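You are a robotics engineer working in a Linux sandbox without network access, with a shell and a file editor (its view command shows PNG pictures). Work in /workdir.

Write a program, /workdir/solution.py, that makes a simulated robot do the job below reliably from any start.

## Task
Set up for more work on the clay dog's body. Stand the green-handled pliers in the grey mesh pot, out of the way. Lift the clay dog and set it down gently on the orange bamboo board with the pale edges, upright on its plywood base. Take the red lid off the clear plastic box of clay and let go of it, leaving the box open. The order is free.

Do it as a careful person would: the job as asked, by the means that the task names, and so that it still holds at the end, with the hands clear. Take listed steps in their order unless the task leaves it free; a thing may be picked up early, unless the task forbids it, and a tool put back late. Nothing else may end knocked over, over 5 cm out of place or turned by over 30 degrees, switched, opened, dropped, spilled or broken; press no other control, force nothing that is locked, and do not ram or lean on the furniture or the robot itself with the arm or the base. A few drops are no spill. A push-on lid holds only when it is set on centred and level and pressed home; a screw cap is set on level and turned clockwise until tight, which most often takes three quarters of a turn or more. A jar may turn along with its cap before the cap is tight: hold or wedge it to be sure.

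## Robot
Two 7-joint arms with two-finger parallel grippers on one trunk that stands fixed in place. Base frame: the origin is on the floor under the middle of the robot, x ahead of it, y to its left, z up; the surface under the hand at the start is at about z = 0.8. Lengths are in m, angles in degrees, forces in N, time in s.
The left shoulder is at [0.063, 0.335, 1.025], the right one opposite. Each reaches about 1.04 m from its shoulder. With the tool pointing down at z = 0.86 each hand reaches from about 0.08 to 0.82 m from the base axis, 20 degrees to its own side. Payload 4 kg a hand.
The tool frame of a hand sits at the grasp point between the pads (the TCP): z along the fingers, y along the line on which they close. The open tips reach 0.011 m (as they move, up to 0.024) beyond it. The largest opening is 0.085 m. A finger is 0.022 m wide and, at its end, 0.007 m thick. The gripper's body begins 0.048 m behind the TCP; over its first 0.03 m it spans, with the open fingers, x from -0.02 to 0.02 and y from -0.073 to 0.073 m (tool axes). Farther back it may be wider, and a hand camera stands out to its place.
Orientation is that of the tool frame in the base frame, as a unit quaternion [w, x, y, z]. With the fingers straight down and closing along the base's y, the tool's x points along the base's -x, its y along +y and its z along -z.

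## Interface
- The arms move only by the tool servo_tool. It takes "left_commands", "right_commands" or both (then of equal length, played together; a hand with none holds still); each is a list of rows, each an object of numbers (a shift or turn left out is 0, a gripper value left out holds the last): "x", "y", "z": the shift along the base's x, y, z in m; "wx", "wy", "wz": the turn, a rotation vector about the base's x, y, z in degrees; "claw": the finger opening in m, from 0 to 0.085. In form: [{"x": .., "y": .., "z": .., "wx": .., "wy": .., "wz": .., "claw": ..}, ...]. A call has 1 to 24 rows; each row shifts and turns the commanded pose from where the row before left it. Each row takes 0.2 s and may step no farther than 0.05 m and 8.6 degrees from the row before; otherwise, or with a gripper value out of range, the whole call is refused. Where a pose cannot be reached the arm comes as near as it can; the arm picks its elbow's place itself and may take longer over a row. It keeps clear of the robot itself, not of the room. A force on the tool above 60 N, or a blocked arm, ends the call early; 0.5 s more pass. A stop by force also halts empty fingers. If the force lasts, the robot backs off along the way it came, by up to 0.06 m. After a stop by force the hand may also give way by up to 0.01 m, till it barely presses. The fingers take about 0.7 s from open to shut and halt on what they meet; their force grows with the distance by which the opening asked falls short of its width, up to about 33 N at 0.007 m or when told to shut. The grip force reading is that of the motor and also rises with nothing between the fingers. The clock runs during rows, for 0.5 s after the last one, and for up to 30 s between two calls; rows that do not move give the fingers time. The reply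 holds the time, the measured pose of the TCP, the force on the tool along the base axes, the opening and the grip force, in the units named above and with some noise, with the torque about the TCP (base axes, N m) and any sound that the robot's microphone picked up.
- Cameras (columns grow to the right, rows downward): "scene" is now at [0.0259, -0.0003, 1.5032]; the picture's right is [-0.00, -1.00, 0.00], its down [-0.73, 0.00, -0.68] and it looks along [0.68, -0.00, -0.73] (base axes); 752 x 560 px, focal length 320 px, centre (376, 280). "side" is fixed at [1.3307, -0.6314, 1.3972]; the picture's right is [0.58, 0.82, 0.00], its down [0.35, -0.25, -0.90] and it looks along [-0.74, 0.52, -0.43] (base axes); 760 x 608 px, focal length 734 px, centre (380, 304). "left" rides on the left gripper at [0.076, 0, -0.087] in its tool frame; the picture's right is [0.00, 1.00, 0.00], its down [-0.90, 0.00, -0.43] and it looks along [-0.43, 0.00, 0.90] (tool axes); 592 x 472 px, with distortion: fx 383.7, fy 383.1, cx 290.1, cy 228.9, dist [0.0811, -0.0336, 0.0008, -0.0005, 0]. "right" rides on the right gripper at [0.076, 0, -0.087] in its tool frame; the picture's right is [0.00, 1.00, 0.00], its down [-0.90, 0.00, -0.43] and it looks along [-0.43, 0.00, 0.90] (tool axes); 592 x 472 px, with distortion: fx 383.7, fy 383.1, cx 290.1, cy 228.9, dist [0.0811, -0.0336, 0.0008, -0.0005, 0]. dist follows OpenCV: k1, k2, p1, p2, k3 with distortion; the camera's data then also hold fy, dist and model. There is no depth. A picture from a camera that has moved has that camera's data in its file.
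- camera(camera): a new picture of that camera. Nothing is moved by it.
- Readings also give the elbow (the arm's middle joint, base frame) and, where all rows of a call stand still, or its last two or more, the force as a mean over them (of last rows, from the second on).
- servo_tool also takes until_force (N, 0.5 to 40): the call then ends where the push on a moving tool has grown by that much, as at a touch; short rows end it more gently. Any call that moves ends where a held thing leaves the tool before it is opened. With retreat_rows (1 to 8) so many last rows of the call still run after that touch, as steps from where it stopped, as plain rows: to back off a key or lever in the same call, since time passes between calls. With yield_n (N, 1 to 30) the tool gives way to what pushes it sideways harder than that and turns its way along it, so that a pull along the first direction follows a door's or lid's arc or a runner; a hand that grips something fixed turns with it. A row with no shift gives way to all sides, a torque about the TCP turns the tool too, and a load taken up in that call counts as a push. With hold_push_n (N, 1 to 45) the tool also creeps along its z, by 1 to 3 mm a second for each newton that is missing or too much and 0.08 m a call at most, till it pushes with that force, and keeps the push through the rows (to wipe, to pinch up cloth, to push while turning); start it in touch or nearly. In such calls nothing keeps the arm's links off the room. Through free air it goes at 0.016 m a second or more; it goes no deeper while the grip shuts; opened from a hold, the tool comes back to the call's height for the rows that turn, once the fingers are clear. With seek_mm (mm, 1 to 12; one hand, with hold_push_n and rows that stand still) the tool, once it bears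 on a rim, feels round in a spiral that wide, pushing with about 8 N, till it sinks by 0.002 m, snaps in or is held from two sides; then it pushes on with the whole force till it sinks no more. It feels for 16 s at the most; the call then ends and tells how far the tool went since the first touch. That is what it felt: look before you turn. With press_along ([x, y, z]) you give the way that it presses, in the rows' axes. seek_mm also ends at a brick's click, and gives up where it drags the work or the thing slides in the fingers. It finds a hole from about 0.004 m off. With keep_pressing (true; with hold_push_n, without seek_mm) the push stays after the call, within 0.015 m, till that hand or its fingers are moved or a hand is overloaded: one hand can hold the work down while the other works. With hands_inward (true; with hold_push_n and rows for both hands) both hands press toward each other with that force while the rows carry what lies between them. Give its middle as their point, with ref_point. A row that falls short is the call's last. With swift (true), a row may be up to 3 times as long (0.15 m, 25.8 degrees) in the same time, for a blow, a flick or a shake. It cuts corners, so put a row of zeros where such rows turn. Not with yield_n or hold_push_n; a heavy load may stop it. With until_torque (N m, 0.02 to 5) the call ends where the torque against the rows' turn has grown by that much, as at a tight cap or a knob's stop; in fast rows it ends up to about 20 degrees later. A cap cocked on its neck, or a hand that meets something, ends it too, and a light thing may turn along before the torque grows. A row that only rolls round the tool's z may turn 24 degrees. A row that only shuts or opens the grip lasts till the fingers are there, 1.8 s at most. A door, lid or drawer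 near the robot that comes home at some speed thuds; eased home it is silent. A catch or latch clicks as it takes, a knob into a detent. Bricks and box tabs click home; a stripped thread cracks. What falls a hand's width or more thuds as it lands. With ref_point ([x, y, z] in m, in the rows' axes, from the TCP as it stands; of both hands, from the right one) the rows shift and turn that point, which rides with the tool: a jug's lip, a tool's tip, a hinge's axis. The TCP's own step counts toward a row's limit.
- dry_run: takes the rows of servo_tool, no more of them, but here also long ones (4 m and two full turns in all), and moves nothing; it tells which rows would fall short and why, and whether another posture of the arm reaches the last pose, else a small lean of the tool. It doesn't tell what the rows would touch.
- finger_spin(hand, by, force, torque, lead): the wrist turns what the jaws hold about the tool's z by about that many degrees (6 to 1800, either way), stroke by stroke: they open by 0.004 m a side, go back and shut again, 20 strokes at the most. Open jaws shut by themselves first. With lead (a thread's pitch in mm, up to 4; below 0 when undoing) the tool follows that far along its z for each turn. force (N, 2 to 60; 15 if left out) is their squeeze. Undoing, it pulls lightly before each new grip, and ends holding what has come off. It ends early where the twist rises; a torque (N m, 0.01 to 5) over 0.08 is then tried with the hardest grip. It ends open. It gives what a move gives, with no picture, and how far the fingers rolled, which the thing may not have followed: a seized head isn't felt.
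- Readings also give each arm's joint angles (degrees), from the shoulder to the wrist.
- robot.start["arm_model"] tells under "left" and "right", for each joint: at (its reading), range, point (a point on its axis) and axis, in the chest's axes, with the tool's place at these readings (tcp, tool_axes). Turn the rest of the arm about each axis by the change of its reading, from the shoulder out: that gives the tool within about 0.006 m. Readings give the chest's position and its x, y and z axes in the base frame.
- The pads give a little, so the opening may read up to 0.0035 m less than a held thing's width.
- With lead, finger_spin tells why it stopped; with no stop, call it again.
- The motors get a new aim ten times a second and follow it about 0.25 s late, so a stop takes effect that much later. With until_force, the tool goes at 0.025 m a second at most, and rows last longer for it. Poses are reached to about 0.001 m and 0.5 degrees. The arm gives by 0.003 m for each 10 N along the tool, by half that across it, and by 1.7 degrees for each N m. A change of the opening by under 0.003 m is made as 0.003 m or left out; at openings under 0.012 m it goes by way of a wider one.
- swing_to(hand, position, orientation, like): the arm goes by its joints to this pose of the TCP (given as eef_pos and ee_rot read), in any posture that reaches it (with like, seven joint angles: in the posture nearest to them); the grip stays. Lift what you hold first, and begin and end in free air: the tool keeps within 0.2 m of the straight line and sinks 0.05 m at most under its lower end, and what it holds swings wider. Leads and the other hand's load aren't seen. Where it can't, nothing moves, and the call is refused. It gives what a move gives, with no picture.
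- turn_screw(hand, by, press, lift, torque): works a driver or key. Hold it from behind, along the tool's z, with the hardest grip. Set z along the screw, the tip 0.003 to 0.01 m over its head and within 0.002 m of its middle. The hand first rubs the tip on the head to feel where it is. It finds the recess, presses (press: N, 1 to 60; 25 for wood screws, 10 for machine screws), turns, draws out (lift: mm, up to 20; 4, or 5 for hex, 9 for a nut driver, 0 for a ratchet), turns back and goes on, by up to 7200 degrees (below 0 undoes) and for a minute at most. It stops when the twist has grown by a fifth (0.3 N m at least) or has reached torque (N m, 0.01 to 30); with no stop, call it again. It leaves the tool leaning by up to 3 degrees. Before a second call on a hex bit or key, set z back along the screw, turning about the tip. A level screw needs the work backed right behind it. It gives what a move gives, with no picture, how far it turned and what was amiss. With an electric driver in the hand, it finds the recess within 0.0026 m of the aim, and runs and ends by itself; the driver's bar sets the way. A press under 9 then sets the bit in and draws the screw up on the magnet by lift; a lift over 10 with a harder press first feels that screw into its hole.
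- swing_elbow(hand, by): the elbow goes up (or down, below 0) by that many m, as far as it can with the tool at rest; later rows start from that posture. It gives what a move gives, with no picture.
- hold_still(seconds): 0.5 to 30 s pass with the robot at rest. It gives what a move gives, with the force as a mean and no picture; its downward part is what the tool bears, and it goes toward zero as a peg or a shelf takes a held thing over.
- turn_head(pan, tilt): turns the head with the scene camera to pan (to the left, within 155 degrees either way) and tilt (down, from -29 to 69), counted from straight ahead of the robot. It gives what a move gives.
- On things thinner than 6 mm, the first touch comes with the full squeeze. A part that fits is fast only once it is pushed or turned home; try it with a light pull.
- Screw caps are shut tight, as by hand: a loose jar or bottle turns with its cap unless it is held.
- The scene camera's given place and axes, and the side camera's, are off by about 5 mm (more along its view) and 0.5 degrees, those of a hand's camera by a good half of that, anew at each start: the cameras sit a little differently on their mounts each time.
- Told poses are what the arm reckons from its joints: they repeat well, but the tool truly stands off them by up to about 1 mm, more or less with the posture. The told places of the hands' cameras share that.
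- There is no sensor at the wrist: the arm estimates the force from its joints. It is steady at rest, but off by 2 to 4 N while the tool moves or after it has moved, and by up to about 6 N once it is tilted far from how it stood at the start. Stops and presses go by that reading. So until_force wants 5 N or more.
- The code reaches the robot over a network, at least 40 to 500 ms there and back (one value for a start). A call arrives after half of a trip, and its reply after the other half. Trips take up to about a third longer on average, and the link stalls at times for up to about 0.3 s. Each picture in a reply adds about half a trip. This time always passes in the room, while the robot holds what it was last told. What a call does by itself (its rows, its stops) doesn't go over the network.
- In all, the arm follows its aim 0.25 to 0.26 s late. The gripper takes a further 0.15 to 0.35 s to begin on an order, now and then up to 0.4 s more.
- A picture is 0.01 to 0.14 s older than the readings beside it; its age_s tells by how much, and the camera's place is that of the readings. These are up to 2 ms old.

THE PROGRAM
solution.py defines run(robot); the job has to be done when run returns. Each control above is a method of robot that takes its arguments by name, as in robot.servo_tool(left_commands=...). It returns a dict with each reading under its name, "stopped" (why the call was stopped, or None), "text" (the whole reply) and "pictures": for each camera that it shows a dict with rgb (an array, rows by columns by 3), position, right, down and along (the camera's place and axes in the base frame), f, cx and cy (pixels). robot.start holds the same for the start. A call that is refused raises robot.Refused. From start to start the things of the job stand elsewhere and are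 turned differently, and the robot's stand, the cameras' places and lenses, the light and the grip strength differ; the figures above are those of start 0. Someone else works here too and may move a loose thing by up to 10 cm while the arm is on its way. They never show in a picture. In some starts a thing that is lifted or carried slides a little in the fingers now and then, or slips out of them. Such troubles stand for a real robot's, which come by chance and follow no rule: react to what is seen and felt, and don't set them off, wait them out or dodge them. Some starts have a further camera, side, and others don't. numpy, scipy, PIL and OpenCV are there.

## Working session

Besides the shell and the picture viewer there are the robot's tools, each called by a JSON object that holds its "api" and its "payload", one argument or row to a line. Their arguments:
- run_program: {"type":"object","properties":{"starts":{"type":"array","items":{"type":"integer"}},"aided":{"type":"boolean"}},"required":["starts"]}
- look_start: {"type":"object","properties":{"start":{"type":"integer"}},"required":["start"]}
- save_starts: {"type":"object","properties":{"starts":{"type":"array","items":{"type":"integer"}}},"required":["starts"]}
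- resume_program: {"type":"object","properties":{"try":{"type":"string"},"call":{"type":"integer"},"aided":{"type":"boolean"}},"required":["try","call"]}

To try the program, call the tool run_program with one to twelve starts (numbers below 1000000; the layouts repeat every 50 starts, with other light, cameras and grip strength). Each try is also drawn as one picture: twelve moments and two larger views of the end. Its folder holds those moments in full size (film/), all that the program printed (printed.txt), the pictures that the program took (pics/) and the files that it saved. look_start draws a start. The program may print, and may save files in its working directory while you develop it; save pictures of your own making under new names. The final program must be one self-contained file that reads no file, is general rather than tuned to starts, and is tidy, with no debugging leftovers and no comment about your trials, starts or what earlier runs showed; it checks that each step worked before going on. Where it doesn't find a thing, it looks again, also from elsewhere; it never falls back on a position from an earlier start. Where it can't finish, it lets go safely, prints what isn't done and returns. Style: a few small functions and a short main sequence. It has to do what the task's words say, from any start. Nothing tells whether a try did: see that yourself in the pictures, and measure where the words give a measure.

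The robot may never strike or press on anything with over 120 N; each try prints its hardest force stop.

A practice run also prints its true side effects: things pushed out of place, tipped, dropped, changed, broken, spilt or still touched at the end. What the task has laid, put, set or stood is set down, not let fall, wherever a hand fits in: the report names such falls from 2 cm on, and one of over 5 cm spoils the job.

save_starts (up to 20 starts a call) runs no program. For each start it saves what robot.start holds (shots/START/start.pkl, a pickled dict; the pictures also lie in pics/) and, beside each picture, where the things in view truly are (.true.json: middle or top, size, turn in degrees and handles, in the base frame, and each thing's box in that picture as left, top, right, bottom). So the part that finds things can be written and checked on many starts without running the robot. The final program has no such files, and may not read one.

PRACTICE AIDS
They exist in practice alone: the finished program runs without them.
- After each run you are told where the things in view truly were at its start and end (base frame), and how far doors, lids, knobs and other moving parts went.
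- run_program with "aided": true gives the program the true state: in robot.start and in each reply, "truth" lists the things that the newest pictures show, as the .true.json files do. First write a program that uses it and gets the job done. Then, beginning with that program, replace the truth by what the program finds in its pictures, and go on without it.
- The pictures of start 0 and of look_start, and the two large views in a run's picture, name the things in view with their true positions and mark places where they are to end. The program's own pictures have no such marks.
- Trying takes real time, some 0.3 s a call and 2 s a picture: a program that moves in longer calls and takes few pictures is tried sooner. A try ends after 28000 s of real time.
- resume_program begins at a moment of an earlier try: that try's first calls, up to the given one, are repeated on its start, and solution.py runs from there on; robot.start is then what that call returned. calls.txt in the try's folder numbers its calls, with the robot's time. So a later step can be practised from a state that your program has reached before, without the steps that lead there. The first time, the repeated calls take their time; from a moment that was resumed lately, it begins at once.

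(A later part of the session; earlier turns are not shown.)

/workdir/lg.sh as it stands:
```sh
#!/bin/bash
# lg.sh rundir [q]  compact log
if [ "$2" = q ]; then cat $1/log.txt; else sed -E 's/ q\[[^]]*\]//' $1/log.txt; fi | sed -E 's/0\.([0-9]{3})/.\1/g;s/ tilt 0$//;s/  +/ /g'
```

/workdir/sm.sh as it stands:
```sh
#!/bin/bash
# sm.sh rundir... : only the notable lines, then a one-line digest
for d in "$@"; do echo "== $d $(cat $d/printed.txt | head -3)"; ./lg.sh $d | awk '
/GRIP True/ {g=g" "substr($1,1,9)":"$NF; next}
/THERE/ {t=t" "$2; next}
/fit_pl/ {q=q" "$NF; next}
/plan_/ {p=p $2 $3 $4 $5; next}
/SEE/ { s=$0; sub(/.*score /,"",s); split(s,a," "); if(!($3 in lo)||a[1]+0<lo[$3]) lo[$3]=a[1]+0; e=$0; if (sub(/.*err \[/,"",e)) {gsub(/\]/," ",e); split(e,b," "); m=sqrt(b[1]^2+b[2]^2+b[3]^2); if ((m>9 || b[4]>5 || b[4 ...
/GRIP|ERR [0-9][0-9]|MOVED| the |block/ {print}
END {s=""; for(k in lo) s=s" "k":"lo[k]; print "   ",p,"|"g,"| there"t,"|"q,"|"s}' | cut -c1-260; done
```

{"api": "run_program", "payload": {
  "starts": [54,55,57,60,61,62,64,66,67,69,70,72],
  "aided": true
}}

```text
start 54: the program ran to its end; ended at 416 s after 228 calls; force stops 0; side effects: none; picture: runs/023_start54/film.png
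truly, at the start (base frame, m): long-nosed pliers middle [0.793, 0.108, 0.871], turned -121.0 degrees; tool pot middle [0.538, 0.247, 0.849], turned 146.0 degrees; clay dog model middle [0.581, -0.295, 0.923], turned 180.0 degrees; bamboo board middle [0.888, 0.052, 0.86], turned -69.0 degrees; scrap box middle [0.47, 0.02, 0.83], turned 0.0 degrees; lid middle [0.47, 0.02, 0.859], turned 0.0 degrees; clay strip middle [0.542, -0.342, 0.823]; steel spatula middle [0.745, -0.188, 0.858], turned -95.0 degrees; purple clay shaper middle [0.79, -0.186, 0.858], turned -107.0 degrees
truly, at the end (base frame, m): long-nosed pliers middle [0.542, 0.262, 0.883], turned -125.0 degrees; tool pot middle [0.537, 0.246, 0.849], turned 147.0 degrees; clay dog model middle [0.862, 0.029, 0.988], turned 137.0 degrees; bamboo board middle [0.888, 0.052, 0.86], turned -69.0 degrees; scrap box middle [0.471, 0.021, 0.83], turned -1.0 degrees; pliers arm middle [0.527, 0.278, 0.909], turned to -0.0 degrees (shut 0.0, open 32.0)
truly, parts that move: pliers arm turns from 0 (shut) to 32 (open) degrees: 0 at the start, 0 to 1.1 on the way, -0 at the end; plywood turntable turns from 0 (shut) to 360 (open) degrees: 0 at the start, -0.2 to 0.3 on the way, -0.2 at the end; left bench drawer slides from 0 (shut) to 360 (open) mm: 0 at the start, 0 to 0 on the way, 0 at the end; calipers leg turns from -10 (shut) to 70 (open) degrees: 0 at the start, 0 to 0 on the way, 0 at the end; middle bench drawer slides from 0 (shut) to 360 (open) mm: 0 at the start, 0 to 0 on the way, 0 at the end

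start 55: the program ran to its end; ended at 328 s after 188 calls; force stops 0; side effects: none; picture: runs/023_start55/film.png
truly, at the start (base frame, m): long-nosed pliers middle [0.793, 0.158, 0.871], turned -121.0 degrees; tool pot middle [0.383, 0.42, 0.849], turned 24.0 degrees; clay dog model middle [0.553, -0.234, 0.923], turned 150.0 degrees; bamboo board middle [0.888, 0.102, 0.86], turned -69.0 degrees; scrap box middle [0.47, 0.07, 0.83], turned 0.0 degrees; lid middle [0.47, 0.07, 0.859], turned 0.0 degrees; clay strip middle [0.496, -0.256, 0.823]; steel spatula middle [0.745, -0.138, 0.858], turned -95.0 degrees; purple clay shaper middle [0.79, -0.136, 0.858], turned -107.0 degrees
truly, at the end (base frame, m): long-nosed pliers middle [0.384, 0.436, 0.883], turned -103.0 degrees; tool pot middle [0.382, 0.421, 0.849], turned 25.0 degrees; clay dog model middle [0.865, 0.083, 0.988], turned 139.0 degrees; bamboo board middle [0.888, 0.102, 0.86], turned -69.0 degrees; scrap box middle [0.47, 0.069, 0.83], turned 0.0 degrees; pliers arm middle [0.364, 0.448, 0.908], turned to 0.2 degrees (shut 0.0, open 32.0)
truly, parts that move: pliers arm turns from 0 (shut) to 32 (open) degrees: 0 at the start, 0 to 1.1 on the way, 0.2 at the end; plywood turntable turns from 0 (shut) to 360 (open) degrees: 0 at the start, -0.2 to 0.3 on the way, -0.1 at the end; left bench drawer slides from 0 (shut) to 360 (open) mm: 0 at the start, 0 to 0 on the way, 0 at the end; middle bench drawer slides from 0 (shut) to 360 (open) mm: 0 at the start, 0 to 0 on the way, 0 at the end; calipers leg turns from -10 (shut) to 70 (open) degrees: 0 at the start, 0 to 0 on the way, 0 at the end

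start 57: the program ran to its end; ended at 548 s after 275 calls; force stops 0; side effects: pliers on the floor; tool pot was pushed out of place; picture: runs/023_start57/film.png
truly, at the start (base frame, m): long-nosed pliers middle [0.743, 0.108, 0.871], turned -121.0 degrees; tool pot middle [0.339, 0.392, 0.849], turned 121.0 degrees; clay dog model middle [0.459, -0.47, 0.923], turned -27.0 degrees; bamboo board middle [0.838, 0.052, 0.86], turned -69.0 degrees; scrap box middle [0.42, 0.02, 0.83], turned 0.0 degrees; lid middle [0.42, 0.02, 0.859], turned 0.0 degrees; thick clay roll middle [0.418, 0.022, 0.82]
truly, at the end (base frame, m): long-nosed pliers middle [0.336, 0.172, 0.006], turned -152.0 degrees; tool pot middle [0.377, 0.462, 0.849], turned 129.0 degrees; clay dog model middle [0.815, 0.034, 0.988], turned 140.0 degrees; bamboo board middle [0.836, 0.051, 0.86], turned -68.0 degrees; scrap box middle [0.42, 0.02, 0.83], turned 0.0 degrees
truly, parts that move: pliers arm turns from 0 (shut) to 32 (open) degrees: 0 at the start, 0 to 1.8 on the way, 0.1 at the end; plywood turntable turns from 0 (shut) to 360 (open) degrees: 0 at the start, 0 to 0.6 on the way, 0.5 at the end; left bench drawer slides from 0 (shut) to 360 (open) mm: 0 at the start, 0 to 0 on the way, 0 at the end; calipers leg turns from -10 (shut) to 70 (open) degrees: 0 at the start, 0 to 0 on the way, 0 at the end; right bench drawer slides from 0 (shut) to 360 (open) mm: 0 at the start, 0 to 0 on the way, 0 at the end; middle bench drawer slides from 0 (shut) to 360 (open) mm: 0 at the start, 0 to 0 on the way, 0 at the end
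Not done: pliers in the pot (the pliers cannot be seen)

start 60: the program ran to its end; ended at 374 s after 206 calls; force stops 0; side effects: none; picture: runs/023_start60/film.png
truly, at the start (base frame, m): long-nosed pliers middle [0.843, 0.158, 0.871], turned -121.0 degrees; tool pot middle [0.543, 0.346, 0.849], turned 169.0 degrees; clay dog model middle [0.485, -0.424, 0.923], turned -92.0 degrees; bamboo board middle [0.938, 0.102, 0.86], turned -69.0 degrees; scrap box middle [0.52, 0.07, 0.83], turned 0.0 degrees; lid middle [0.52, 0.07, 0.859], turned 0.0 degrees; thick clay roll middle [0.518, 0.072, 0.82]; steel spatula middle [0.795, -0.138, 0.858], turned -95.0 degrees
truly, at the end (base frame, m): long-nosed pliers middle [0.549, 0.359, 0.882], turned -115.0 degrees; tool pot middle [0.542, 0.345, 0.849], turned 170.0 degrees; clay dog model middle [0.918, 0.084, 0.988], turned 136.0 degrees; bamboo board middle [0.939, 0.102, 0.86], turned -69.0 degrees; scrap box middle [0.52, 0.069, 0.83], turned 0.0 degrees; pliers arm middle [0.532, 0.375, 0.906], turned to 0.7 degrees (shut 0.0, open 32.0)
truly, parts that move: pliers arm turns from 0 (shut) to 32 (open) degrees: 0 at the start, 0 to 3 on the way, 0.7 at the end; plywood turntable turns from 0 (shut) to 360 (open) degrees: 0 at the start, -0.4 to 0.1 on the way, -0.4 at the end; left bench drawer slides from 0 (shut) to 360 (open) mm: 0 at the start, 0 to 0 on the way, 0 at the end; calipers leg turns from -10 (shut) to 70 (open) degrees: 0 at the start, 0 to 0 on the way, 0 at the end; right bench drawer slides from 0 (shut) to 360 (open) mm: 0 at the start, 0 to 0 on the way, 0 at the end; middle bench drawer slides from 0 (shut) to 360 (open) mm: 0 at the start, 0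 to 0 on the way, 0 at the end

start 61: the program ran to its end; ended at 370 s after 206 calls; force stops 0; side effects: none; picture: runs/023_start61/film.png
truly, at the start (base frame, m): long-nosed pliers middle [0.793, 0.108, 0.871], turned -121.0 degrees; tool pot middle [0.494, 0.414, 0.849], turned -110.0 degrees; clay dog model middle [0.572, -0.287, 0.923], turned -3.0 degrees; bamboo board middle [0.888, 0.052, 0.86], turned -69.0 degrees; scrap box middle [0.47, 0.02, 0.83], turned 0.0 degrees; lid middle [0.47, 0.02, 0.859], turned 0.0 degrees; thick clay roll middle [0.468, 0.022, 0.82]; clay strip middle [0.613, -0.241, 0.823]
truly, at the end (base frame, m): long-nosed pliers middle [0.498, 0.429, 0.883], turned -112.0 degrees; tool pot middle [0.494, 0.413, 0.849], turned -110.0 degrees; clay dog model middle [0.863, 0.028, 0.988], turned 138.0 degrees; bamboo board middle [0.894, 0.055, 0.86], turned -71.0 degrees; scrap box middle [0.47, 0.021, 0.83], turned 0.0 degrees; pliers arm middle [0.48, 0.443, 0.908], turned to -0.0 degrees (shut 0.0, open 32.0)
truly, parts that move: left bench drawer slides from 0 (shut) to 360 (open) mm: 0 at the start, 0 to 0 on the way, 0 at the end; pliers arm turns from 0 (shut) to 32 (open) degrees: 0 at the start, 0 to 0.9 on the way, -0 at the end; plywood turntable turns from 0 (shut) to 360 (open) degrees: 0 at the start, -2.2 to 0.1 on the way, -2.2 at the end; middle bench drawer slides from 0 (shut) to 360 (open) mm: 0 at the start, 0 to 0 on the way, 0 at the end; calipers leg turns from -10 (shut) to 70 (open) degrees: 0 at the start, 0 to 0 on the way, 0 at the end

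start 62: the program ran to its end; ended at 574 s after 319 calls; force stops 0; side effects: tool pot was pushed out of place; picture: runs/023_start62/film.png
truly, at the start (base frame, m): long-nosed pliers middle [0.743, 0.158, 0.871], turned -121.0 degrees; tool pot middle [0.372, 0.321, 0.849], turned 140.0 degrees; clay dog model middle [0.491, -0.346, 0.923], turned -108.0 degrees; bamboo board middle [0.838, 0.102, 0.86], turned -69.0 degrees; scrap box middle [0.42, 0.07, 0.83], turned 0.0 degrees; lid middle [0.42, 0.07, 0.859], turned 0.0 degrees; thick clay roll middle [0.418, 0.072, 0.82]
truly, at the end (base frame, m): long-nosed pliers middle [0.386, 0.388, 0.883], turned -116.0 degrees; tool pot middle [0.382, 0.371, 0.849], turned 147.0 degrees; clay dog model middle [0.82, 0.085, 0.988], turned 135.0 degrees; bamboo board middle [0.837, 0.101, 0.86], turned -68.0 degrees; scrap box middle [0.421, 0.069, 0.83], turned 1.0 degrees; pliers arm middle [0.369, 0.402, 0.909], turned to -0.0 degrees (shut 0.0, open 32.0)
truly, parts that move: pliers arm turns from 0 (shut) to 32 (open) degrees: 0 at the start, 0 to 1 on the way, -0 at the end; plywood turntable turns from 0 (shut) to 360 (open) degrees: 0 at the start, -0.2 to 0.3 on the way, 0.3 at the end; left bench drawer slides from 0 (shut) to 360 (open) mm: 0 at the start, 0 to 0 on the way, 0 at the end; calipers leg turns from -10 (shut) to 70 (open) degrees: 0 at the start, 0 to 0 on the way, 0 at the end; right bench drawer slides from 0 (shut) to 360 (open) mm: 0 at the start, 0 to 0 on the way, 0 at the end; middle bench drawer slides from 0 (shut) to 360 (open) mm: 0 at the start, 0 to 0 on the way, 0 at the end

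start 64: the program ran to its end; ended at 373 s after 210 calls; force stops 0; side effects: none; picture: runs/023_start64/film.png
truly, at the start (base frame, m): long-nosed pliers middle [0.743, 0.158, 0.871], turned -121.0 degrees; tool pot middle [0.4, 0.349, 0.849], turned -74.0 degrees; clay dog model middle [0.371, -0.406, 0.923], turned 23.0 degrees; bamboo board middle [0.838, 0.102, 0.86], turned -69.0 degrees; scrap box middle [0.42, 0.07, 0.83], turned 0.0 degrees; lid middle [0.42, 0.07, 0.859], turned 0.0 degrees; clay strip middle [0.388, -0.348, 0.823]; thick clay roll middle [0.418, 0.072, 0.82]; steel spatula middle [0.695, -0.138, 0.858], turned -95.0 degrees; purple clay shaper middle [0.74, -0.136, 0.858], turned -107.0 degrees; clay nugget middle [0.762, -0.205, 0.86]; clay crumb middle [0.785, -0.255, 0.857], turned -20.0 degrees
truly, at the end (base frame, m): long-nosed pliers middle [0.404, 0.364, 0.883], turned -114.0 degrees; tool pot middle [0.4, 0.349, 0.849], turned -74.0 degrees; clay dog model middle [0.817, 0.084, 0.988], turned 136.0 degrees; bamboo board middle [0.837, 0.101, 0.86], turned -68.0 degrees; scrap box middle [0.421, 0.071, 0.83], turned -1.0 degrees; pliers arm middle [0.386, 0.378, 0.908], turned to 0.1 degrees (shut 0.0, open 32.0)
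truly, parts that move: pliers arm turns from 0 (shut) to 32 (open) degrees: 0 at the start, 0 to 1.2 on the way, 0.1 at the end; plywood turntable turns from 0 (shut) to 360 (open) degrees: 0 at the start, -0.2 to 0.3 on the way, 0.3 at the end; left bench drawer slides from 0 (shut) to 360 (open) mm: 0 at the start, 0 to 0 on the way, 0 at the end; calipers leg turns from -10 (shut) to 70 (open) degrees: 0 at the start, 0 to 0 on the way, 0 at the end; right bench drawer slides from 0 (shut) to 360 (open) mm: 0 at the start, 0 to 0 on the way, 0 at the end; middle bench drawer slides from 0 (shut) to 360 (open) mm: 0 at the start, 0 to 0 on the way, 0 at the end

start 66: the program ran to its end; ended at 442 s after 246 calls; force stops 0; side effects: none; picture: runs/023_start66/film.png
truly, at the start (base frame, m): long-nosed pliers middle [0.793, 0.158, 0.871], turned -121.0 degrees; tool pot middle [0.389, 0.28, 0.849], turned -100.0 degrees; clay dog model middle [0.45, -0.159, 0.923], turned 180.0 degrees; bamboo board middle [0.888, 0.102, 0.86], turned -69.0 degrees; scrap box middle [0.47, 0.07, 0.83], turned 0.0 degrees; lid middle [0.47, 0.07, 0.859], turned 0.0 degrees; clay strip middle [0.411, -0.206, 0.823]; thick clay roll middle [0.468, 0.072, 0.82]
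truly, at the end (base frame, m): long-nosed pliers middle [0.392, 0.29, 0.882], turned -116.0 degrees; tool pot middle [0.384, 0.277, 0.849], turned -100.0 degrees; clay dog model middle [0.862, 0.084, 0.988], turned 137.0 degrees; bamboo board middle [0.886, 0.1, 0.86], turned -68.0 degrees; scrap box middle [0.471, 0.071, 0.83], turned -1.0 degrees; pliers arm middle [0.376, 0.309, 0.905], turned to -0.0 degrees (shut 0.0, open 32.0)
truly, parts that move: pliers arm turns from 0 (shut) to 32 (open) degrees: 0 at the start, 0 to 3.5 on the way, -0 at the end; plywood turntable turns from 0 (shut) to 360 (open) degrees: 0 at the start, 0 to 0.9 on the way, 0.7 at the end; left bench drawer slides from 0 (shut) to 360 (open) mm: 0 at the start, 0 to 0 on the way, 0 at the end; middle bench drawer slides from 0 (shut) to 360 (open) mm: 0 at the start, 0 to 0 on the way, 0 at the end; calipers leg turns from -10 (shut) to 70 (open) degrees: 0 at the start, 0 to 0 on the way, 0 at the end

start 67: the program ran to its end; ended at 378 s after 208 calls; force stops 0; side effects: none; picture: runs/023_start67/film.png
truly, at the start (base frame, m): long-nosed pliers middle [0.793, 0.158, 0.871], turned -121.0 degrees; tool pot middle [0.462, 0.377, 0.849], turned -168.0 degrees; clay dog model middle [0.561, -0.175, 0.923], turned -25.0 degrees; bamboo board middle [0.888, 0.102, 0.86], turned -69.0 degrees; scrap box middle [0.47, 0.07, 0.83], turned 0.0 degrees; lid middle [0.47, 0.07, 0.859], turned 0.0 degrees; thick clay roll middle [0.468, 0.072, 0.82]; clay strip middle [0.615, -0.147, 0.823]
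truly, at the end (base frame, m): long-nosed pliers middle [0.468, 0.391, 0.883], turned -114.0 degrees; tool pot middle [0.461, 0.376, 0.849], turned -168.0 degrees; clay dog model middle [0.867, 0.084, 0.988], turned 140.0 degrees; bamboo board middle [0.887, 0.101, 0.86], turned -68.0 degrees; scrap box middle [0.47, 0.07, 0.83], turned 0.0 degrees; pliers arm middle [0.451, 0.406, 0.907], turned to 0.0 degrees (shut 0.0, open 32.0)
truly, parts that move: pliers arm turns from 0 (shut) to 32 (open) degrees: 0 at the start, 0 to 2 on the way, 0 at the end; plywood turntable turns from 0 (shut) to 360 (open) degrees: 0 at the start, -0.1 to 0.4 on the way, 0.3 at the end; left bench drawer slides from 0 (shut) to 360 (open) mm: 0 at the start, 0 to 0 on the way, 0 at the end; middle bench drawer slides from 0 (shut) to 360 (open) mm: 0 at the start, 0 to 0 on the way, 0 at the end; calipers leg turns from -10 (shut) to 70 (open) degrees: 0 at the start, 0 to 0 on the way, 0 at the end

start 69: the program ran to its end; ended at 370 s after 209 calls; force stops 0; side effects: none; picture: runs/023_start69/film.png
truly, at the start (base frame, m): long-nosed pliers middle [0.793, 0.158, 0.871], turned -121.0 degrees; tool pot middle [0.539, 0.352, 0.849], turned -97.0 degrees; clay dog model middle [0.485, -0.436, 0.923], turned -21.0 degrees; bamboo board middle [0.888, 0.102, 0.86], turned -69.0 degrees; scrap box middle [0.47, 0.07, 0.83], turned 0.0 degrees; lid middle [0.47, 0.07, 0.859], turned 0.0 degrees; thick clay roll middle [0.468, 0.072, 0.82]; clay strip middle [0.538, -0.405, 0.823]; steel spatula middle [0.745, -0.138, 0.858], turned -95.0 degrees
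truly, at the end (base frame, m): long-nosed pliers middle [0.545, 0.368, 0.883], turned -118.0 degrees; tool pot middle [0.539, 0.352, 0.849], turned -96.0 degrees; clay dog model middle [0.868, 0.084, 0.988], turned 139.0 degrees; bamboo board middle [0.886, 0.101, 0.86], turned -68.0 degrees; scrap box middle [0.471, 0.069, 0.83], turned 0.0 degrees; pliers arm middle [0.528, 0.384, 0.908], turned to -0.0 degrees (shut 0.0, open 32.0)
truly, parts that move: pliers arm turns from 0 (shut) to 32 (open) degrees: 0 at the start, 0 to 0.8 on the way, -0 at the end; left bench drawer slides from 0 (shut) to 360 (open) mm: 0 at the start, 0 to 0 on the way, 0 at the end; plywood turntable turns from 0 (shut) to 360 (open) degrees: 0 at the start, -0.1 to 0.4 on the way, 0.4 at the end; calipers leg turns from -10 (shut) to 70 (open) degrees: 0 at the start, 0 to 0 on the way, 0 at the end; right bench drawer slides from 0 (shut) to 360 (open) mm: 0 at the start, 0 to 0 on the way, 0 at the end; middle bench drawer slides from 0 (shut) to 360 (open) mm: 0 at the start, 0 to 0 on the way, 0 at the end

start 70: the program ran to its end; ended at 413 s after 207 calls; force stops 0; side effects: none; picture: runs/023_start70/film.png
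truly, at the start (base frame, m): long-nosed pliers middle [0.793, 0.158, 0.871], turned -121.0 degrees; tool pot middle [0.497, 0.389, 0.849], turned 102.0 degrees; clay dog model middle [0.475, -0.253, 0.923], turned 63.0 degrees; bamboo board middle [0.888, 0.102, 0.86], turned -69.0 degrees; scrap box middle [0.47, 0.07, 0.83], turned 0.0 degrees; lid middle [0.47, 0.07, 0.859], turned 0.0 degrees; thick clay roll middle [0.468, 0.072, 0.82]; clay strip middle [0.45, -0.198, 0.823]
truly, at the end (base frame, m): long-nosed pliers middle [0.502, 0.403, 0.883], turned -114.0 degrees; tool pot middle [0.496, 0.388, 0.849], turned 104.0 degrees; clay dog model middle [0.866, 0.087, 0.988], turned 137.0 degrees; bamboo board middle [0.886, 0.101, 0.86], turned -68.0 degrees; scrap box middle [0.47, 0.07, 0.83], turned 0.0 degrees; pliers arm middle [0.484, 0.418, 0.908], turned to 0.3 degrees (shut 0.0, open 32.0)
truly, parts that move: left bench drawer slides from 0 (shut) to 360 (open) mm: 0 at the start, 0 to 0 on the way, 0 at the end; pliers arm turns from 0 (shut) to 32 (open) degrees: 0 at the start, 0 to 1.4 on the way, 0.3 at the end; plywood turntable turns from 0 (shut) to 360 (open) degrees: 0 at the start, 0 to 0.5 on the way, 0.5 at the end; middle bench drawer slides from 0 (shut) to 360 (open) mm: 0 at the start, 0 to 0 on the way, 0 at the end; calipers leg turns from -10 (shut) to 70 (open) degrees: 0 at the start, 0 to 0 on the way, 0 at the end

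start 72: the program ran to its end; ended at 394 s after 209 calls; force stops 0; side effects: none; picture: runs/023_start72/film.png
truly, at the start (base frame, m): long-nosed pliers middle [0.843, 0.108, 0.871], turned -121.0 degrees; tool pot middle [0.651, 0.226, 0.849], turned -94.0 degrees; clay dog model middle [0.501, -0.336, 0.923], turned -141.0 degrees; bamboo board middle [0.938, 0.052, 0.86], turned -69.0 degrees; scrap box middle [0.52, 0.02, 0.83], turned 0.0 degrees; lid middle [0.52, 0.02, 0.859], turned 0.0 degrees; thick clay roll middle [0.518, 0.022, 0.82]; clay strip middle [0.501, -0.397, 0.823]; steel spatula middle [0.795, -0.188, 0.858], turned -95.0 degrees
truly, at the end (base frame, m): long-nosed pliers middle [0.66, 0.235, 0.884], turned -140.0 degrees; tool pot middle [0.651, 0.226, 0.849], turned -94.0 degrees; clay dog model middle [0.915, 0.033, 0.988], turned 138.0 degrees; bamboo board middle [0.938, 0.052, 0.86], turned -69.0 degrees; scrap box middle [0.521, 0.019, 0.83], turned 0.0 degrees
truly, parts that move: pliers arm turns from 0 (shut) to 32 (open) degrees: 0 at the start, 0 to 2.3 on the way, -0 at the end; plywood turntable turns from 0 (shut) to 360 (open) degrees: 0 at the start, -0.1 to 0 on the way, -0.1 at the end; left bench drawer slides from 0 (shut) to 360 (open) mm: 0 at the start, 0 to 0 on the way, 0 at the end; calipers leg turns from -10 (shut) to 70 (open) degrees: 0 at the start, 0 to 0 on the way, 0 at the end; middle bench drawer slides from 0 (shut) to 360 (open) mm: 0 at the start, 0 to 0 on the way, 0 at the end
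```

```bash
cd /workdir; ./sm.sh runs/023_start{54,55,60,61,64,66,67,69,70,72} | cut -c1-230; ./lg.sh runs/023_start57 | sed -n '/GRIP/,/park/p' | head -50 | cut -c1-140
```

```text
== runs/023_start54 
 MOVED #32 long-nosed pliers [.793, .108, .871] -121.0 -> [.839, .027, .871] -68.0
 SEE #38 pliers [.871 -.000 .805] 288 score 0.71 err [13.6 -8.9 -65.5] -3.7
take_pliers #42 t72 L [.784 .046 1.057] F[0 -0 0] w.0851 ERR 97 116
take_pliers #43 t74 L [.783 .047 1.055] F[0 -1 -0] w.0213 ERR 136 115
take_pliers #47 t84 L [.776 .081 .964] F[0 -1 0] w.0213 ERR 61 51
    (-1,0,0,-14)(-1,0,-28,0) | take_plie:w.0115 take_by_c:w.0532 take_by_f:w.0669 box_held:w.0773 pinch_lid:w.0120 | there 0.89 1.00 1.00 | q0.84 q0.93 q0.95 | board:0.41 lid:0.75 pot:0.5 pliers:0.21 dog:0.79
== runs/023_start55 
    (-1,0,0,-14) | take_plie:w.0128 take_by_f:w.0688 box_held:w.0768 pinch_lid:w.0120 | there 1.00 1.00 | q0.69 q0.66 q0.58 | board:0.45 lid:0.76 pot:0.53 pliers:0.75 dog:0.79
== runs/023_start60 
let_go #97 t172 R [.554 -.236 1.078] F[-2 -1 -0] w.0853 ERR 20 1
park #98 t173 R [.553 -.236 1.080] F[-1 -0 -0] w.0850 ERR 40 1
    (-1,0,0,-24) | take_plie:w.0130 take_by_c:w.0536 take_by_f:w.0695 box_held:w.0767 pinch_lid:w.0119 | there 1.00 1.00 1.00 | q0.73 q0.76 q0.95 | board:0.37 lid:0.74 pot:0.54 pliers:0.76 dog:0.82
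== runs/023_start61 
    (-1,0,0,-16) | take_plie:w.0129 take_by_c:w.0540 take_by_f:w.0692 box_held:w.0770 pinch_lid:w.0118 | there 0.89 1.00 1.00 | q0.85 q0.85 q0.91 | board:0.4 lid:0.78 pot:0.59 pliers:0.77 dog:0.87
== runs/023_start64 
    (-1,0,0,-4) | take_plie:w.0123 take_by_c:w.0536 take_by_f:w.0705 box_held:w.0768 pinch_lid:w.0120 | there 1.00 1.00 1.00 | q0.81 q0.78 q0.76 | board:0.4 lid:0.82 pot:0.54 pliers:0.38 dog:0.79
== runs/023_start66 
 MOVED #28 long-nosed pliers [.793, .158, .871] -121.0 -> [.843, 0.08, .871] -76.0
 SEE #34 pliers [.873 .050 .805] 281 score 0.66 err [14.2 -9.0 -65.5] -3.3
take_pliers #38 t80 L [.786 .094 1.056] F[-0 -2 1] w.0852 ERR 94 109
take_pliers #39 t82 L [.785 .096 1.054] F[-0 0 -2] w.0213 ERR 148 108
take_pliers #43 t92 L [.783 .137 .962] F[-2 -0 -0] w.0213 ERR 66 49
take_pliers GRIP False #53 t115 L [.805 .144 .902] F[0 -1 2] w.0000 
aim #57 t121 L [.736 .185 1.100] F[2 1 1] w.0852 ERR 129 121
aim #60 t125 L [.735 .186 1.100] F[4 1 -0] w.0852 ERR 115 120
    (-1,0,0,-14)(-1,0,-36,0)(-1,0,-24,0) | take_plie:w.0116 take_by_c:w.0536 take_by_f:w.0695 box_held:w.0772 pinch_lid:w.0121 | there 0.78 1.00 1.00 | q0.91 q0.95 q0.95 | board:0.39 lid:0.77 pot:0.57 pliers:0.29 dog:0.79
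== runs/023_start67 
    (-1,0,0,-14) | take_plie:w.0127 take_by_c:w.0540 take_by_f:w.0699 box_held:w.0768 pinch_lid:w.0123 | there 0.78 1.00 1.00 | q0.80 q0.82 q0.95 | board:0.43 lid:0.78 pot:0.62 pliers:0.38 dog:0.86
== runs/023_start69 
    (-1,0,0,-14) | take_plie:w.0128 take_by_c:w.0541 take_by_f:w.0701 box_held:w.0768 pinch_lid:w.0122 | there 0.89 1.00 1.00 | q0.75 q0.71 q0.89 | board:0.5 lid:0.81 pot:0.58 pliers:0.75 dog:0.88
== runs/023_start70 
    (-1,0,0,-14) | take_plie:w.0127 take_by_c:w.0540 take_by_f:w.0699 box_held:w.0768 pinch_lid:w.0123 | there 0.89 0.80 1.00 | q0.84 q0.86 q0.93 | board:0.43 lid:0.79 pot:0.56 pliers:0.37 dog:0.75
== runs/023_start72 
    (-1,0,0,-24) | take_plie:w.0127 take_by_c:w.0540 take_by_f:w.0691 box_held:w.0768 pinch_lid:w.0120 | there 1.00 1.00 1.00 | q0.85 q0.86 q0.92 | board:0.44 lid:0.76 pot:0.61 pliers:0.72 dog:0.84
take_pliers GRIP True #53 t121 L [.757 .089 .893] F[-1 0 -0] w.0112 
take_pliers #54 t123 L [.758 .089 .917] F[-1 -1 -2] w.0112 
insert_pliers #55 t124 L [.663 .123 .997] F[-0 -1 -3] w.0112 
aim #56 t129 R [.277 .125 1.193] F[3 1 2] w.0853 ERR 75 10
hang_pliers #58 t137 L [.369 .428 1.105] F[-1 -1 1] w.0112 
 SEE #60 pot [.338 .393 .800] -3 score 0.63 err [-1.4 0.7 0.0] -0.0
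 fit_pliers d[4.0 -2.3 -6.1] rot[-1 1 -1] q0.84
hang_pliers #61 t140 L [.365 .432 1.079] F[0 -1 0] w.0112 
 SEE #63 pot [.337 .392 .800] -7 score 0.63 err [-1.8 0.2 0.0] 0.0
 fit_pliers d[4.6 0.7 -1.0] rot[1 1 -0] q0.90
hang_pliers #64 t144 L [.366 .433 1.061] F[-1 -0 -0] w.0112 
 SEE #66 pot [.337 .393 .800] -6 score 0.61 err [-1.8 0.7 0.0] -0.0
hang_pliers #67 t148 L [.367 .433 1.013] F[-1 -1 0] w.0112 
 SEE #69 pot [.337 .417 .800] 0 score 0.50 err [-1.2 0.6 0.0] 0.0
insert_pliers #70 t151 L [.367 .434 1.110] F[-2 -1 -0] w.0112 
aim #71 t155 R [.266 .223 1.182] F[2 1 1] w.0853 
hang_pliers #72 t157 L [.362 .461 1.114] F[0 -1 0] w.0112 
 SEE #74 pot [.336 .418 .800] 5 score 0.61 err [-1.6 1.8 0.0] 0.0
 fit_pliers d[-2.4 -1.2 -3.3] rot[-1 19 -2] q0.82
aim #75 t160 R [.266 .224 1.182] F[2 0 2] w.0853 
hang_pliers #76 t162 L [.356 .465 1.119] F[1 -1 -0] w.0112 
 SEE #78 pot [.336 .418 .800] -1 score 0.59 err [-1.9 2.2 0.0] 0.0
 fit_pliers d[2.5 -0.9 -1.2] rot[2 5 1] q0.84
hang_pliers #79 t165 L [.355 .464 1.092] F[-1 -1 -1] w.0112 
 SEE #81 pot [.336 .418 .800] 6 score 0.57 err [-1.6 1.9 0.0] -0.0
 fit_pliers d[-4.0 -0.8 -0.8] rot[2 1 0] q0.66
hang_pliers #82 t169 L [.356 .461 1.065] F[-1 -1 -0] w.0112 
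 SEE #84 pot [.336 .419 .800] -4 score 0.56 err [-1.8 2.6 0.0] -0.0
hang_pliers #85 t173 L [.355 .461 1.019] F[-0 -1 -0] w.0112 
 SEE #87 pot [.347 .429 .800] -0 score 0.51 err [-2.3 2.4 0.0] -0.0
insert_pliers #88 t176 L [.356 .462 1.115] F[0 -0 -2] w.0112 
aim #89 t177 R [.276 .236 1.183] F[3 0 3] w.0853 
hang_pliers #90 t178 L [.365 .473 1.118] F[-1 -2 -2] w.0112 
 SEE #92 pot [.347 .429 .800] 3 score 0.58 err [-2.2 2.2 0.0] -0.0
 fit_pliers d[0.9 -0.9 -0.5] rot[-2 -1 1] q0.58
hang_pliers #93 t182 L [.364 .472 1.090] F[-0 -0 0] w.0112 
 SEE #95 pot [.347 .429 .800] -1 score 0.58 err [-2.1 2.4 0.0] -0.0
 fit_pliers d[0.5 -0.9 0.8] rot[3 -1 -2] q0.66
hang_pliers #96 t186 L [.365 .472 1.067] F[-0 -1 -1] w.0112 
 SEE #98 pot [.347 .430 .800] 1 score 0.58 err [-1.9 2.9 0.0] -0.0
hang_pliers #99 t190 L [.365 .472 1.020] F[-0 -1 -0] w.0112 
 SEE #101 pot [.355 .438 .800] -7 score 0.50 err [-1.8 1.2 0.0] -0.0
insert_pliers #102 t195 L [.365 .472 .970] F[-0 -1 0] w.0112 TOUCH 
insert_pliers #103 t197 L [.364 .472 .971] F[-1 -1 0] w.0112 TOUCH 
insert_pliers #104 t198 L [.365 .472 .971] F[-0 -1 -1] w.0109 
let_go #106 t201 L [.336 .515 1.020] F[-0 -1 0] w.0245 
stow_pliers #107 t203 L [.337 .513 1.151] F[0 -1 1] w.0245 
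 SEE #109 pot [.375 .464 .800] 3 score 0.47 err [-2.3 1.8 0.0] -0.0
 fit_pliers d[-0.0 4.5 3.0] rot[-44 -24 23] q0.22
park #110 t207 R [.276 .236 1.220] F[2 1 2] w.0853 
```

```bash
cd /workdir && ls && cat see.py
```

```text
a1.py
a2.py
a3.py
a4.py
a5.py
act.py
act_v1.py
act_v2.py
act_v4.py
dbg.py
dogcloud.npy
e1.py
e10.py
e2.py
e3.py
e4.py
e5.py
e6.py
e7.py
e8.py
e9.py
geo.py
k1.py
k2.py
k3.py
k4.py
k5.py
k6.py
k7.py
k8.py
lg.sh
lib.py
mk.sh
mont.py
pics
runs
see.py
see_v1.py
see_v2.py
see_v4.py
shots
sm.sh
solution.py
start0
t1.py
t10.py
t11.py
t12.py
t13.py
t14.py
t15.py
t2.py
t3.py
t4.py
t5.py
t6.py
t7.py
t8.py
t9.py
truth.py
view
vp.py
x1.py
from contextlib import contextmanager
from functools import partial
from itertools import product

import cv2
import numpy as np
from scipy.spatial.transform import Rotation

UP = np.array([0.0, 0.0, 1.0])
BENCH, TURNTABLE, BOARD_TOP = 0.8, 0.855, 0.866
LID_ON, LID_OFF = 0.868, 0.827


# ---------------------------------------------------------------- geometry

def unit(v):
    return v / np.linalg.norm(v)


def wrap(angle):
    return (angle + 180) % 360 - 180


def turn(axes, *angles):
    return Rotation.from_euler(axes, angles if len(angles) > 1 else angles[0], degrees=True).as_matrix()


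def place(pose, points):
    """Base-frame points for one or many poses (x, y, z, yaw)."""
    pose, (x, y, z) = np.asarray(pose)[..., None], np.asarray(points).T[:3]
    c, s = np.cos(np.radians(pose[..., 3, :])), np.sin(np.radians(pose[..., 3, :]))
    return np.stack([pose[..., 0, :] + c * x - s * y, pose[..., 1, :] + s * x + c * y, pose[..., 2, :] + z], -1)


# ---------------------------------------------------------------- shapes

def shape(inside, outside):
    """Rows of x, y, z (given in mm) and a weight: where a thing's cue is to show, and where not."""
    return np.vstack([np.c_[np.array(points) / 1000, np.full(len(points), sign / len(points))]
                      for points, sign in ((inside, 1), (outside, -1))])


def outline(half_x, half_y, corner, z, count=32):
    """Points round a rectangle with rounded corners."""
    angle = (np.arange(count) + 0.5) * 2 * np.pi / count
    normal = np.c_[np.cos(angle), np.sin(angle)]
    core = np.clip(normal * 1.5, -1, 1) * [half_x - corner, half_y - corner]
    straight = np.abs(normal) * 1.5 >= 1
    return [(*xy, z) for xy in core + corner * np.array([unit(n) for n in normal * straight])]


def ring(radius, z, count=24):
    return [(radius * np.cos(a), radius * np.sin(a), z) for a in np.arange(count) * 2 * np.pi / count]


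def handles(offsets):
    """Points along both handles of the pliers, from the pivot, with the nose along x."""
    x = np.arange(-108, -25, 8)
    y = np.interp(x, [-115, -100, -80, -60, -40, -24], [19, 21.5, 22, 20.5, 16.5, 11])
    radius = np.interp(x, [-116, -100, -80, -24], [1, 5, 5.5, 4.5])
    return [(a, side * (b + k * r), 0) for side in (-1, 1) for k in offsets for a, b, r in zip(x, y, radius)]


def both(points):
    return [(x, side * y, z) for side in (-1, 1) for x, y, z in points]


SPINE = [(-90, -32, 167, 20), (-70, -23, 177, 25), (-50, -18, 186, 24), (-30, -18, 185, 25), (-10, -19, 182, 28),
         (10, -19, 181, 28), (30, -17, 184, 30), (48, -14, 188, 30)]
HEAD = [(x, y, 236) for x in (66, 84) for y in (12, 28, 44, 58)]
DOG = shape([(x, y + k * w, top - 18 - 20 * abs(k)) for x, y, top, w in SPINE for k in (-0.8, -0.4, 0, 0.4, 0.8)]
            + [(x, y, top - 16) for x, y, top in HEAD] * 2,
            [(x, y + k * w, 141) for x, y, top, w in SPINE[:-1] for k in (-1.3, 1.3)] * 2
            + [(x, y, top + 22) for x, y, top, w in SPINE] * 3 + [(-114, y, 141) for y in (-50, -35, -20)] * 2
            + [(x, y, 218) for x in (42, 108) for y in (10, 25, 40)] * 2)
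CHEST = shape(list(product((20, 30, 40), (-32, -18, -4), [155])),
              list(product((20, 30, 40), (-58, 22), [140])) + [(x, -18, 205) for x in (20, 30)])
FLANK = shape(list(product((-52, -43, -34, -25), (-30, -25), [150])),
              list(product((-52, -43, -34, -25), (-52, -58), [120])) + [(x, -28, 205) for x in (-45, -30)])
PLIERS = shape(handles((-0.6, 0, 0.6)) + both([(-112, 19.5, 0), (-27, 12, 0)]) * 3,
               handles((-1.5, 1.5)) + both([(-119, 18.5, 0), (-20, 9.5, 0)]) * 3)
HANDLES = np.array(handles([0]) + both([(-111, 19.7, 0)])) / 1000
POT = shape(ring(39, 97, 32) * 3 + ring(36, 4, 24) + ring(15, 5, 8), ring(45, 97, 32) + ring(33, 97, 32) + ring(50, 5, 16))
LID = shape(outline(82, 46, 24, -2) + outline(83, 47, 24, -15) + outline(60, 25, 10, -4, 16),
            outline(91, 55, 30, -9) + outline(100, 64, 36, -9))
LID_END_ON = shape(outline(80, 44, 24, -3) + outline(83, 47, 24, -6) + both([(-86, 5, -24), (-86, 15, -24)]) * 4,
                   [point for point in outline(89, 53, 28, 0) + outline(97, 60, 34, 2) if point[0] > -50]
                   + both([(-88, 5, -37), (-88, 15, -37), (-86, 32, -27), (-70, 54, -17)]) * 2)
BOARD = shape(both([(x, y, 0) for x in (-168, -160, -130, -60, -20, 20, 60, 130, 160, 168) for y in (100, 113)]),
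              both([(x, y, 0) for x in (-160, -120, -80, -40, 0, 40, 80, 110) for y in (80, 90, 123)]
                   + [(x, 106, 0) for x in (-181, 181)] * 2 + [(x, 108, 0) for x in (-93, 93)] * 3))


def hinged(points, side, opening):
    """Points of the pliers with the handle opposite to this side swung out, by one or many angles."""
    return np.where(points[:, 1:2] * side < 0, place(np.multiply.outer(opening, [0, 0, 0, side]), points), points[:, :3])


def fingers(gap):
    """Points beside the edges of the open fingertips, in the tool frame; gap is their distance from the edge."""
    return both([(9.7 + gap, y, 9.5) for y in (44, 46, 48)] + [(x, 42.5 - gap, 11.3) for x in (-5, 0, 5)]
                + [(-11, 42.5 - gap, z) for z in (-10, -3, 4)] + [(11, 49 + gap, z) for z in (0, 5)])


FINGERS = shape(fingers(0.5) + fingers(1.5), fingers(-0.5) + fingers(-1.5))


# ---------------------------------------------------------------- seeing

def ramp(value, low, high):
    return np.clip((value - low) / (high - low), 0, 1)


def green(r, g, b):
    return ramp((g - r) / (g + r + 10), -0.09, 0.04) * ramp(g, 150, 100) * ramp(b / (g + 5), 0.2, 0.4)


def grey(r, g, b):
    blue = b / (r + 8)
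    return ramp(blue - np.percentile(blue, 25), 0.05, 0.45)


def red(r, g, b):
    return ramp((r - 2 * g + b) / (r + 15), 0.07, 0.26) * ramp((r - b) / (r + 15), 0.07, 0.23)


def pale(r, g, b):
    return ramp(g / (r + 30), 0.4, 0.85)


def warm(r, g, b):
    return np.sqrt(ramp(r - b, 0, 100))


def axes(picture):
    return np.array([picture['right'], picture['down'], picture['along']])


def lens(picture):
    return (np.array([[picture['f'], 0, picture['cx']], [0, picture.get('fy', picture['f']), picture['cy']], [0, 0, 1]]),
            np.array(picture.get('dist', np.zeros(5)), float))


def cue_of(picture, colour):
    """A function that tells for base-frame points how strongly the picture shows the colour there."""
    matrix, distortion = lens(picture)
    rgb = cv2.GaussianBlur(picture['rgb'].astype(np.float32), (0, 0), 0.8)
    strength = np.pad(cv2.undistort(colour(*rgb.transpose(2, 0, 1)), matrix, distortion), 1)
    to_pixels = (matrix @ axes(picture)).T

    def cue(points):
        q = (points - picture['position']) @ to_pixels
        pixel = np.clip(q[..., :2] / np.maximum(q[..., 2:], 1e-3) + 1.5, 0, np.array(strength.shape[::-1]) - 1).astype(int)
        return strength[pixel[..., 1], pixel[..., 0]]
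    return cue


def solid_of(first, second, nearest):
    """A function that tells which points lie under the surface that two pictures show in stereo."""
    baseline = second['position'] - first['position']
    across = unit(baseline)
    down = unit(np.cross(first['along'], across))
    frame = np.array([across, down, np.cross(across, down)])
    f, scale = first['f'], first['f'] * np.linalg.norm(baseline)
    reach, size = int(np.ceil(scale / nearest / 16)) * 16, max(first['rgb'].shape)
    matrix = np.array([[f, 0, size / 2 + reach], [0, f, size / 2], [0, 0, 1]])
    pair = [cv2.remap(p['rgb'], *cv2.initUndistortRectifyMap(*lens(p), frame @ axes(p).T, matrix, (size + reach, size),
                                                            cv2.CV_32FC1), cv2.INTER_CUBIC) for p in (first, second)]
    disparity = cv2.StereoSGBM_create(0, reach, 5, P1=600, P2=2400, disp12MaxDiff=1, uniquenessRatio=10,
                                      speckleWindowSize=100, speckleRange=1).compute(*pair) / 16
    v, u = np.nonzero((disparity > 3) & (pair[0].max(2) > 25))
    cloud = (np.c_[u - matrix[0, 2], v - matrix[1, 2], np.full(len(u), f)] * (scale / f / disparity[v, u])[:, None]
             @ frame + first['position'])

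    def cell(points):
        return tuple(np.moveaxis(np.clip((points[..., :2] + [0, 0.8]) / 0.002, 0, 799).astype(int), -1, 0))
    top = np.full((800, 800), BENCH, np.float32)
    np.maximum.at(top, cell(cloud), cloud[:, 2].astype(np.float32))
    top = cv2.medianBlur(cv2.morphologyEx(top, cv2.MORPH_CLOSE, np.ones((3, 3))), 3)
    return lambda points: ramp(top[cell(points)] - points[..., 2], -0.006, 0.006)


def climb(score, guesses, spread):
    """The best of the guesses after a random search that narrows step by step, and its score."""
    random, guesses = np.random.default_rng(0), np.array(guesses, float)
    for step in range(9):
        best = guesses[np.argsort(-score(guesses))[:20]]
        noise = random.normal(size=(1500, len(spread))) * spread * 0.7 ** step
        guesses = np.vstack([best, best[random.integers(len(best), size=len(noise))] + noise])
    scores = score(guesses)
    return guesses[scores.argmax()], scores.max()


def locate(cue, model, near, reach, heights, yaws=range(0, 360, 6)):
    """The pose (x, y, z, yaw) within reach of a place at which the model fits the cue best, and how well."""
    step = 0.003
    half = int(np.hypot(*model.T[:2]).max() / step) + 2
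    span = np.arange(-int(reach / step) - half, int(reach / step) + half + 1) * step
    grid = np.stack(np.meshgrid(span + near[0], span + near[1], 0, indexing='ij'), -1)[:, :, 0]
    levels = np.round(model[:, 2] / 0.02) * 0.02
    guesses = []
    for height in heights:
        layers = {level: cv2.blur(cue(grid + UP * (height + model[levels == level, 2].mean())).astype(np.float32), (2, 2))
                  for level in set(levels)}
        for yaw in yaws:
            cells, fit = np.round(place([0, 0, 0, yaw], model)[:, :2] / step).astype(int) + half, 0
            for level, layer in layers.items():
                kernel = np.zeros((2 * half + 1,) * 2, np.float32)
                np.add.at(kernel, tuple(cells[levels == level].T), model[levels == level, 3])
                fit = fit + cv2.matchTemplate(layer, kernel, cv2.TM_CCORR)
            i, j = np.unravel_index(fit.argmax(), fit.shape)
            guesses.append([*grid[i + half, j + half, :2], height, yaw])
    return climb(lambda poses: cue(place(poses, model)) @ model[:, 3], guesses, [0.004, 0.004, 0, 3])


def camera_shift(picture, position, rotation):
    """How far a hand's camera sits from its told place, in tool axes, from where it sees the open fingertips."""
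    cue = cue_of(picture, warm)
    grid = np.stack(np.meshgrid(*[np.arange(-0.009, 0.01, 0.0015)] * 3), -1).reshape(-1, 3)
    return climb(lambda shifts: cue(position + (FINGERS[:, :3] - shifts[:, None]) @ rotation.T) @ FINGERS[:, 3],
                 grid, [0.001] * 3)
```

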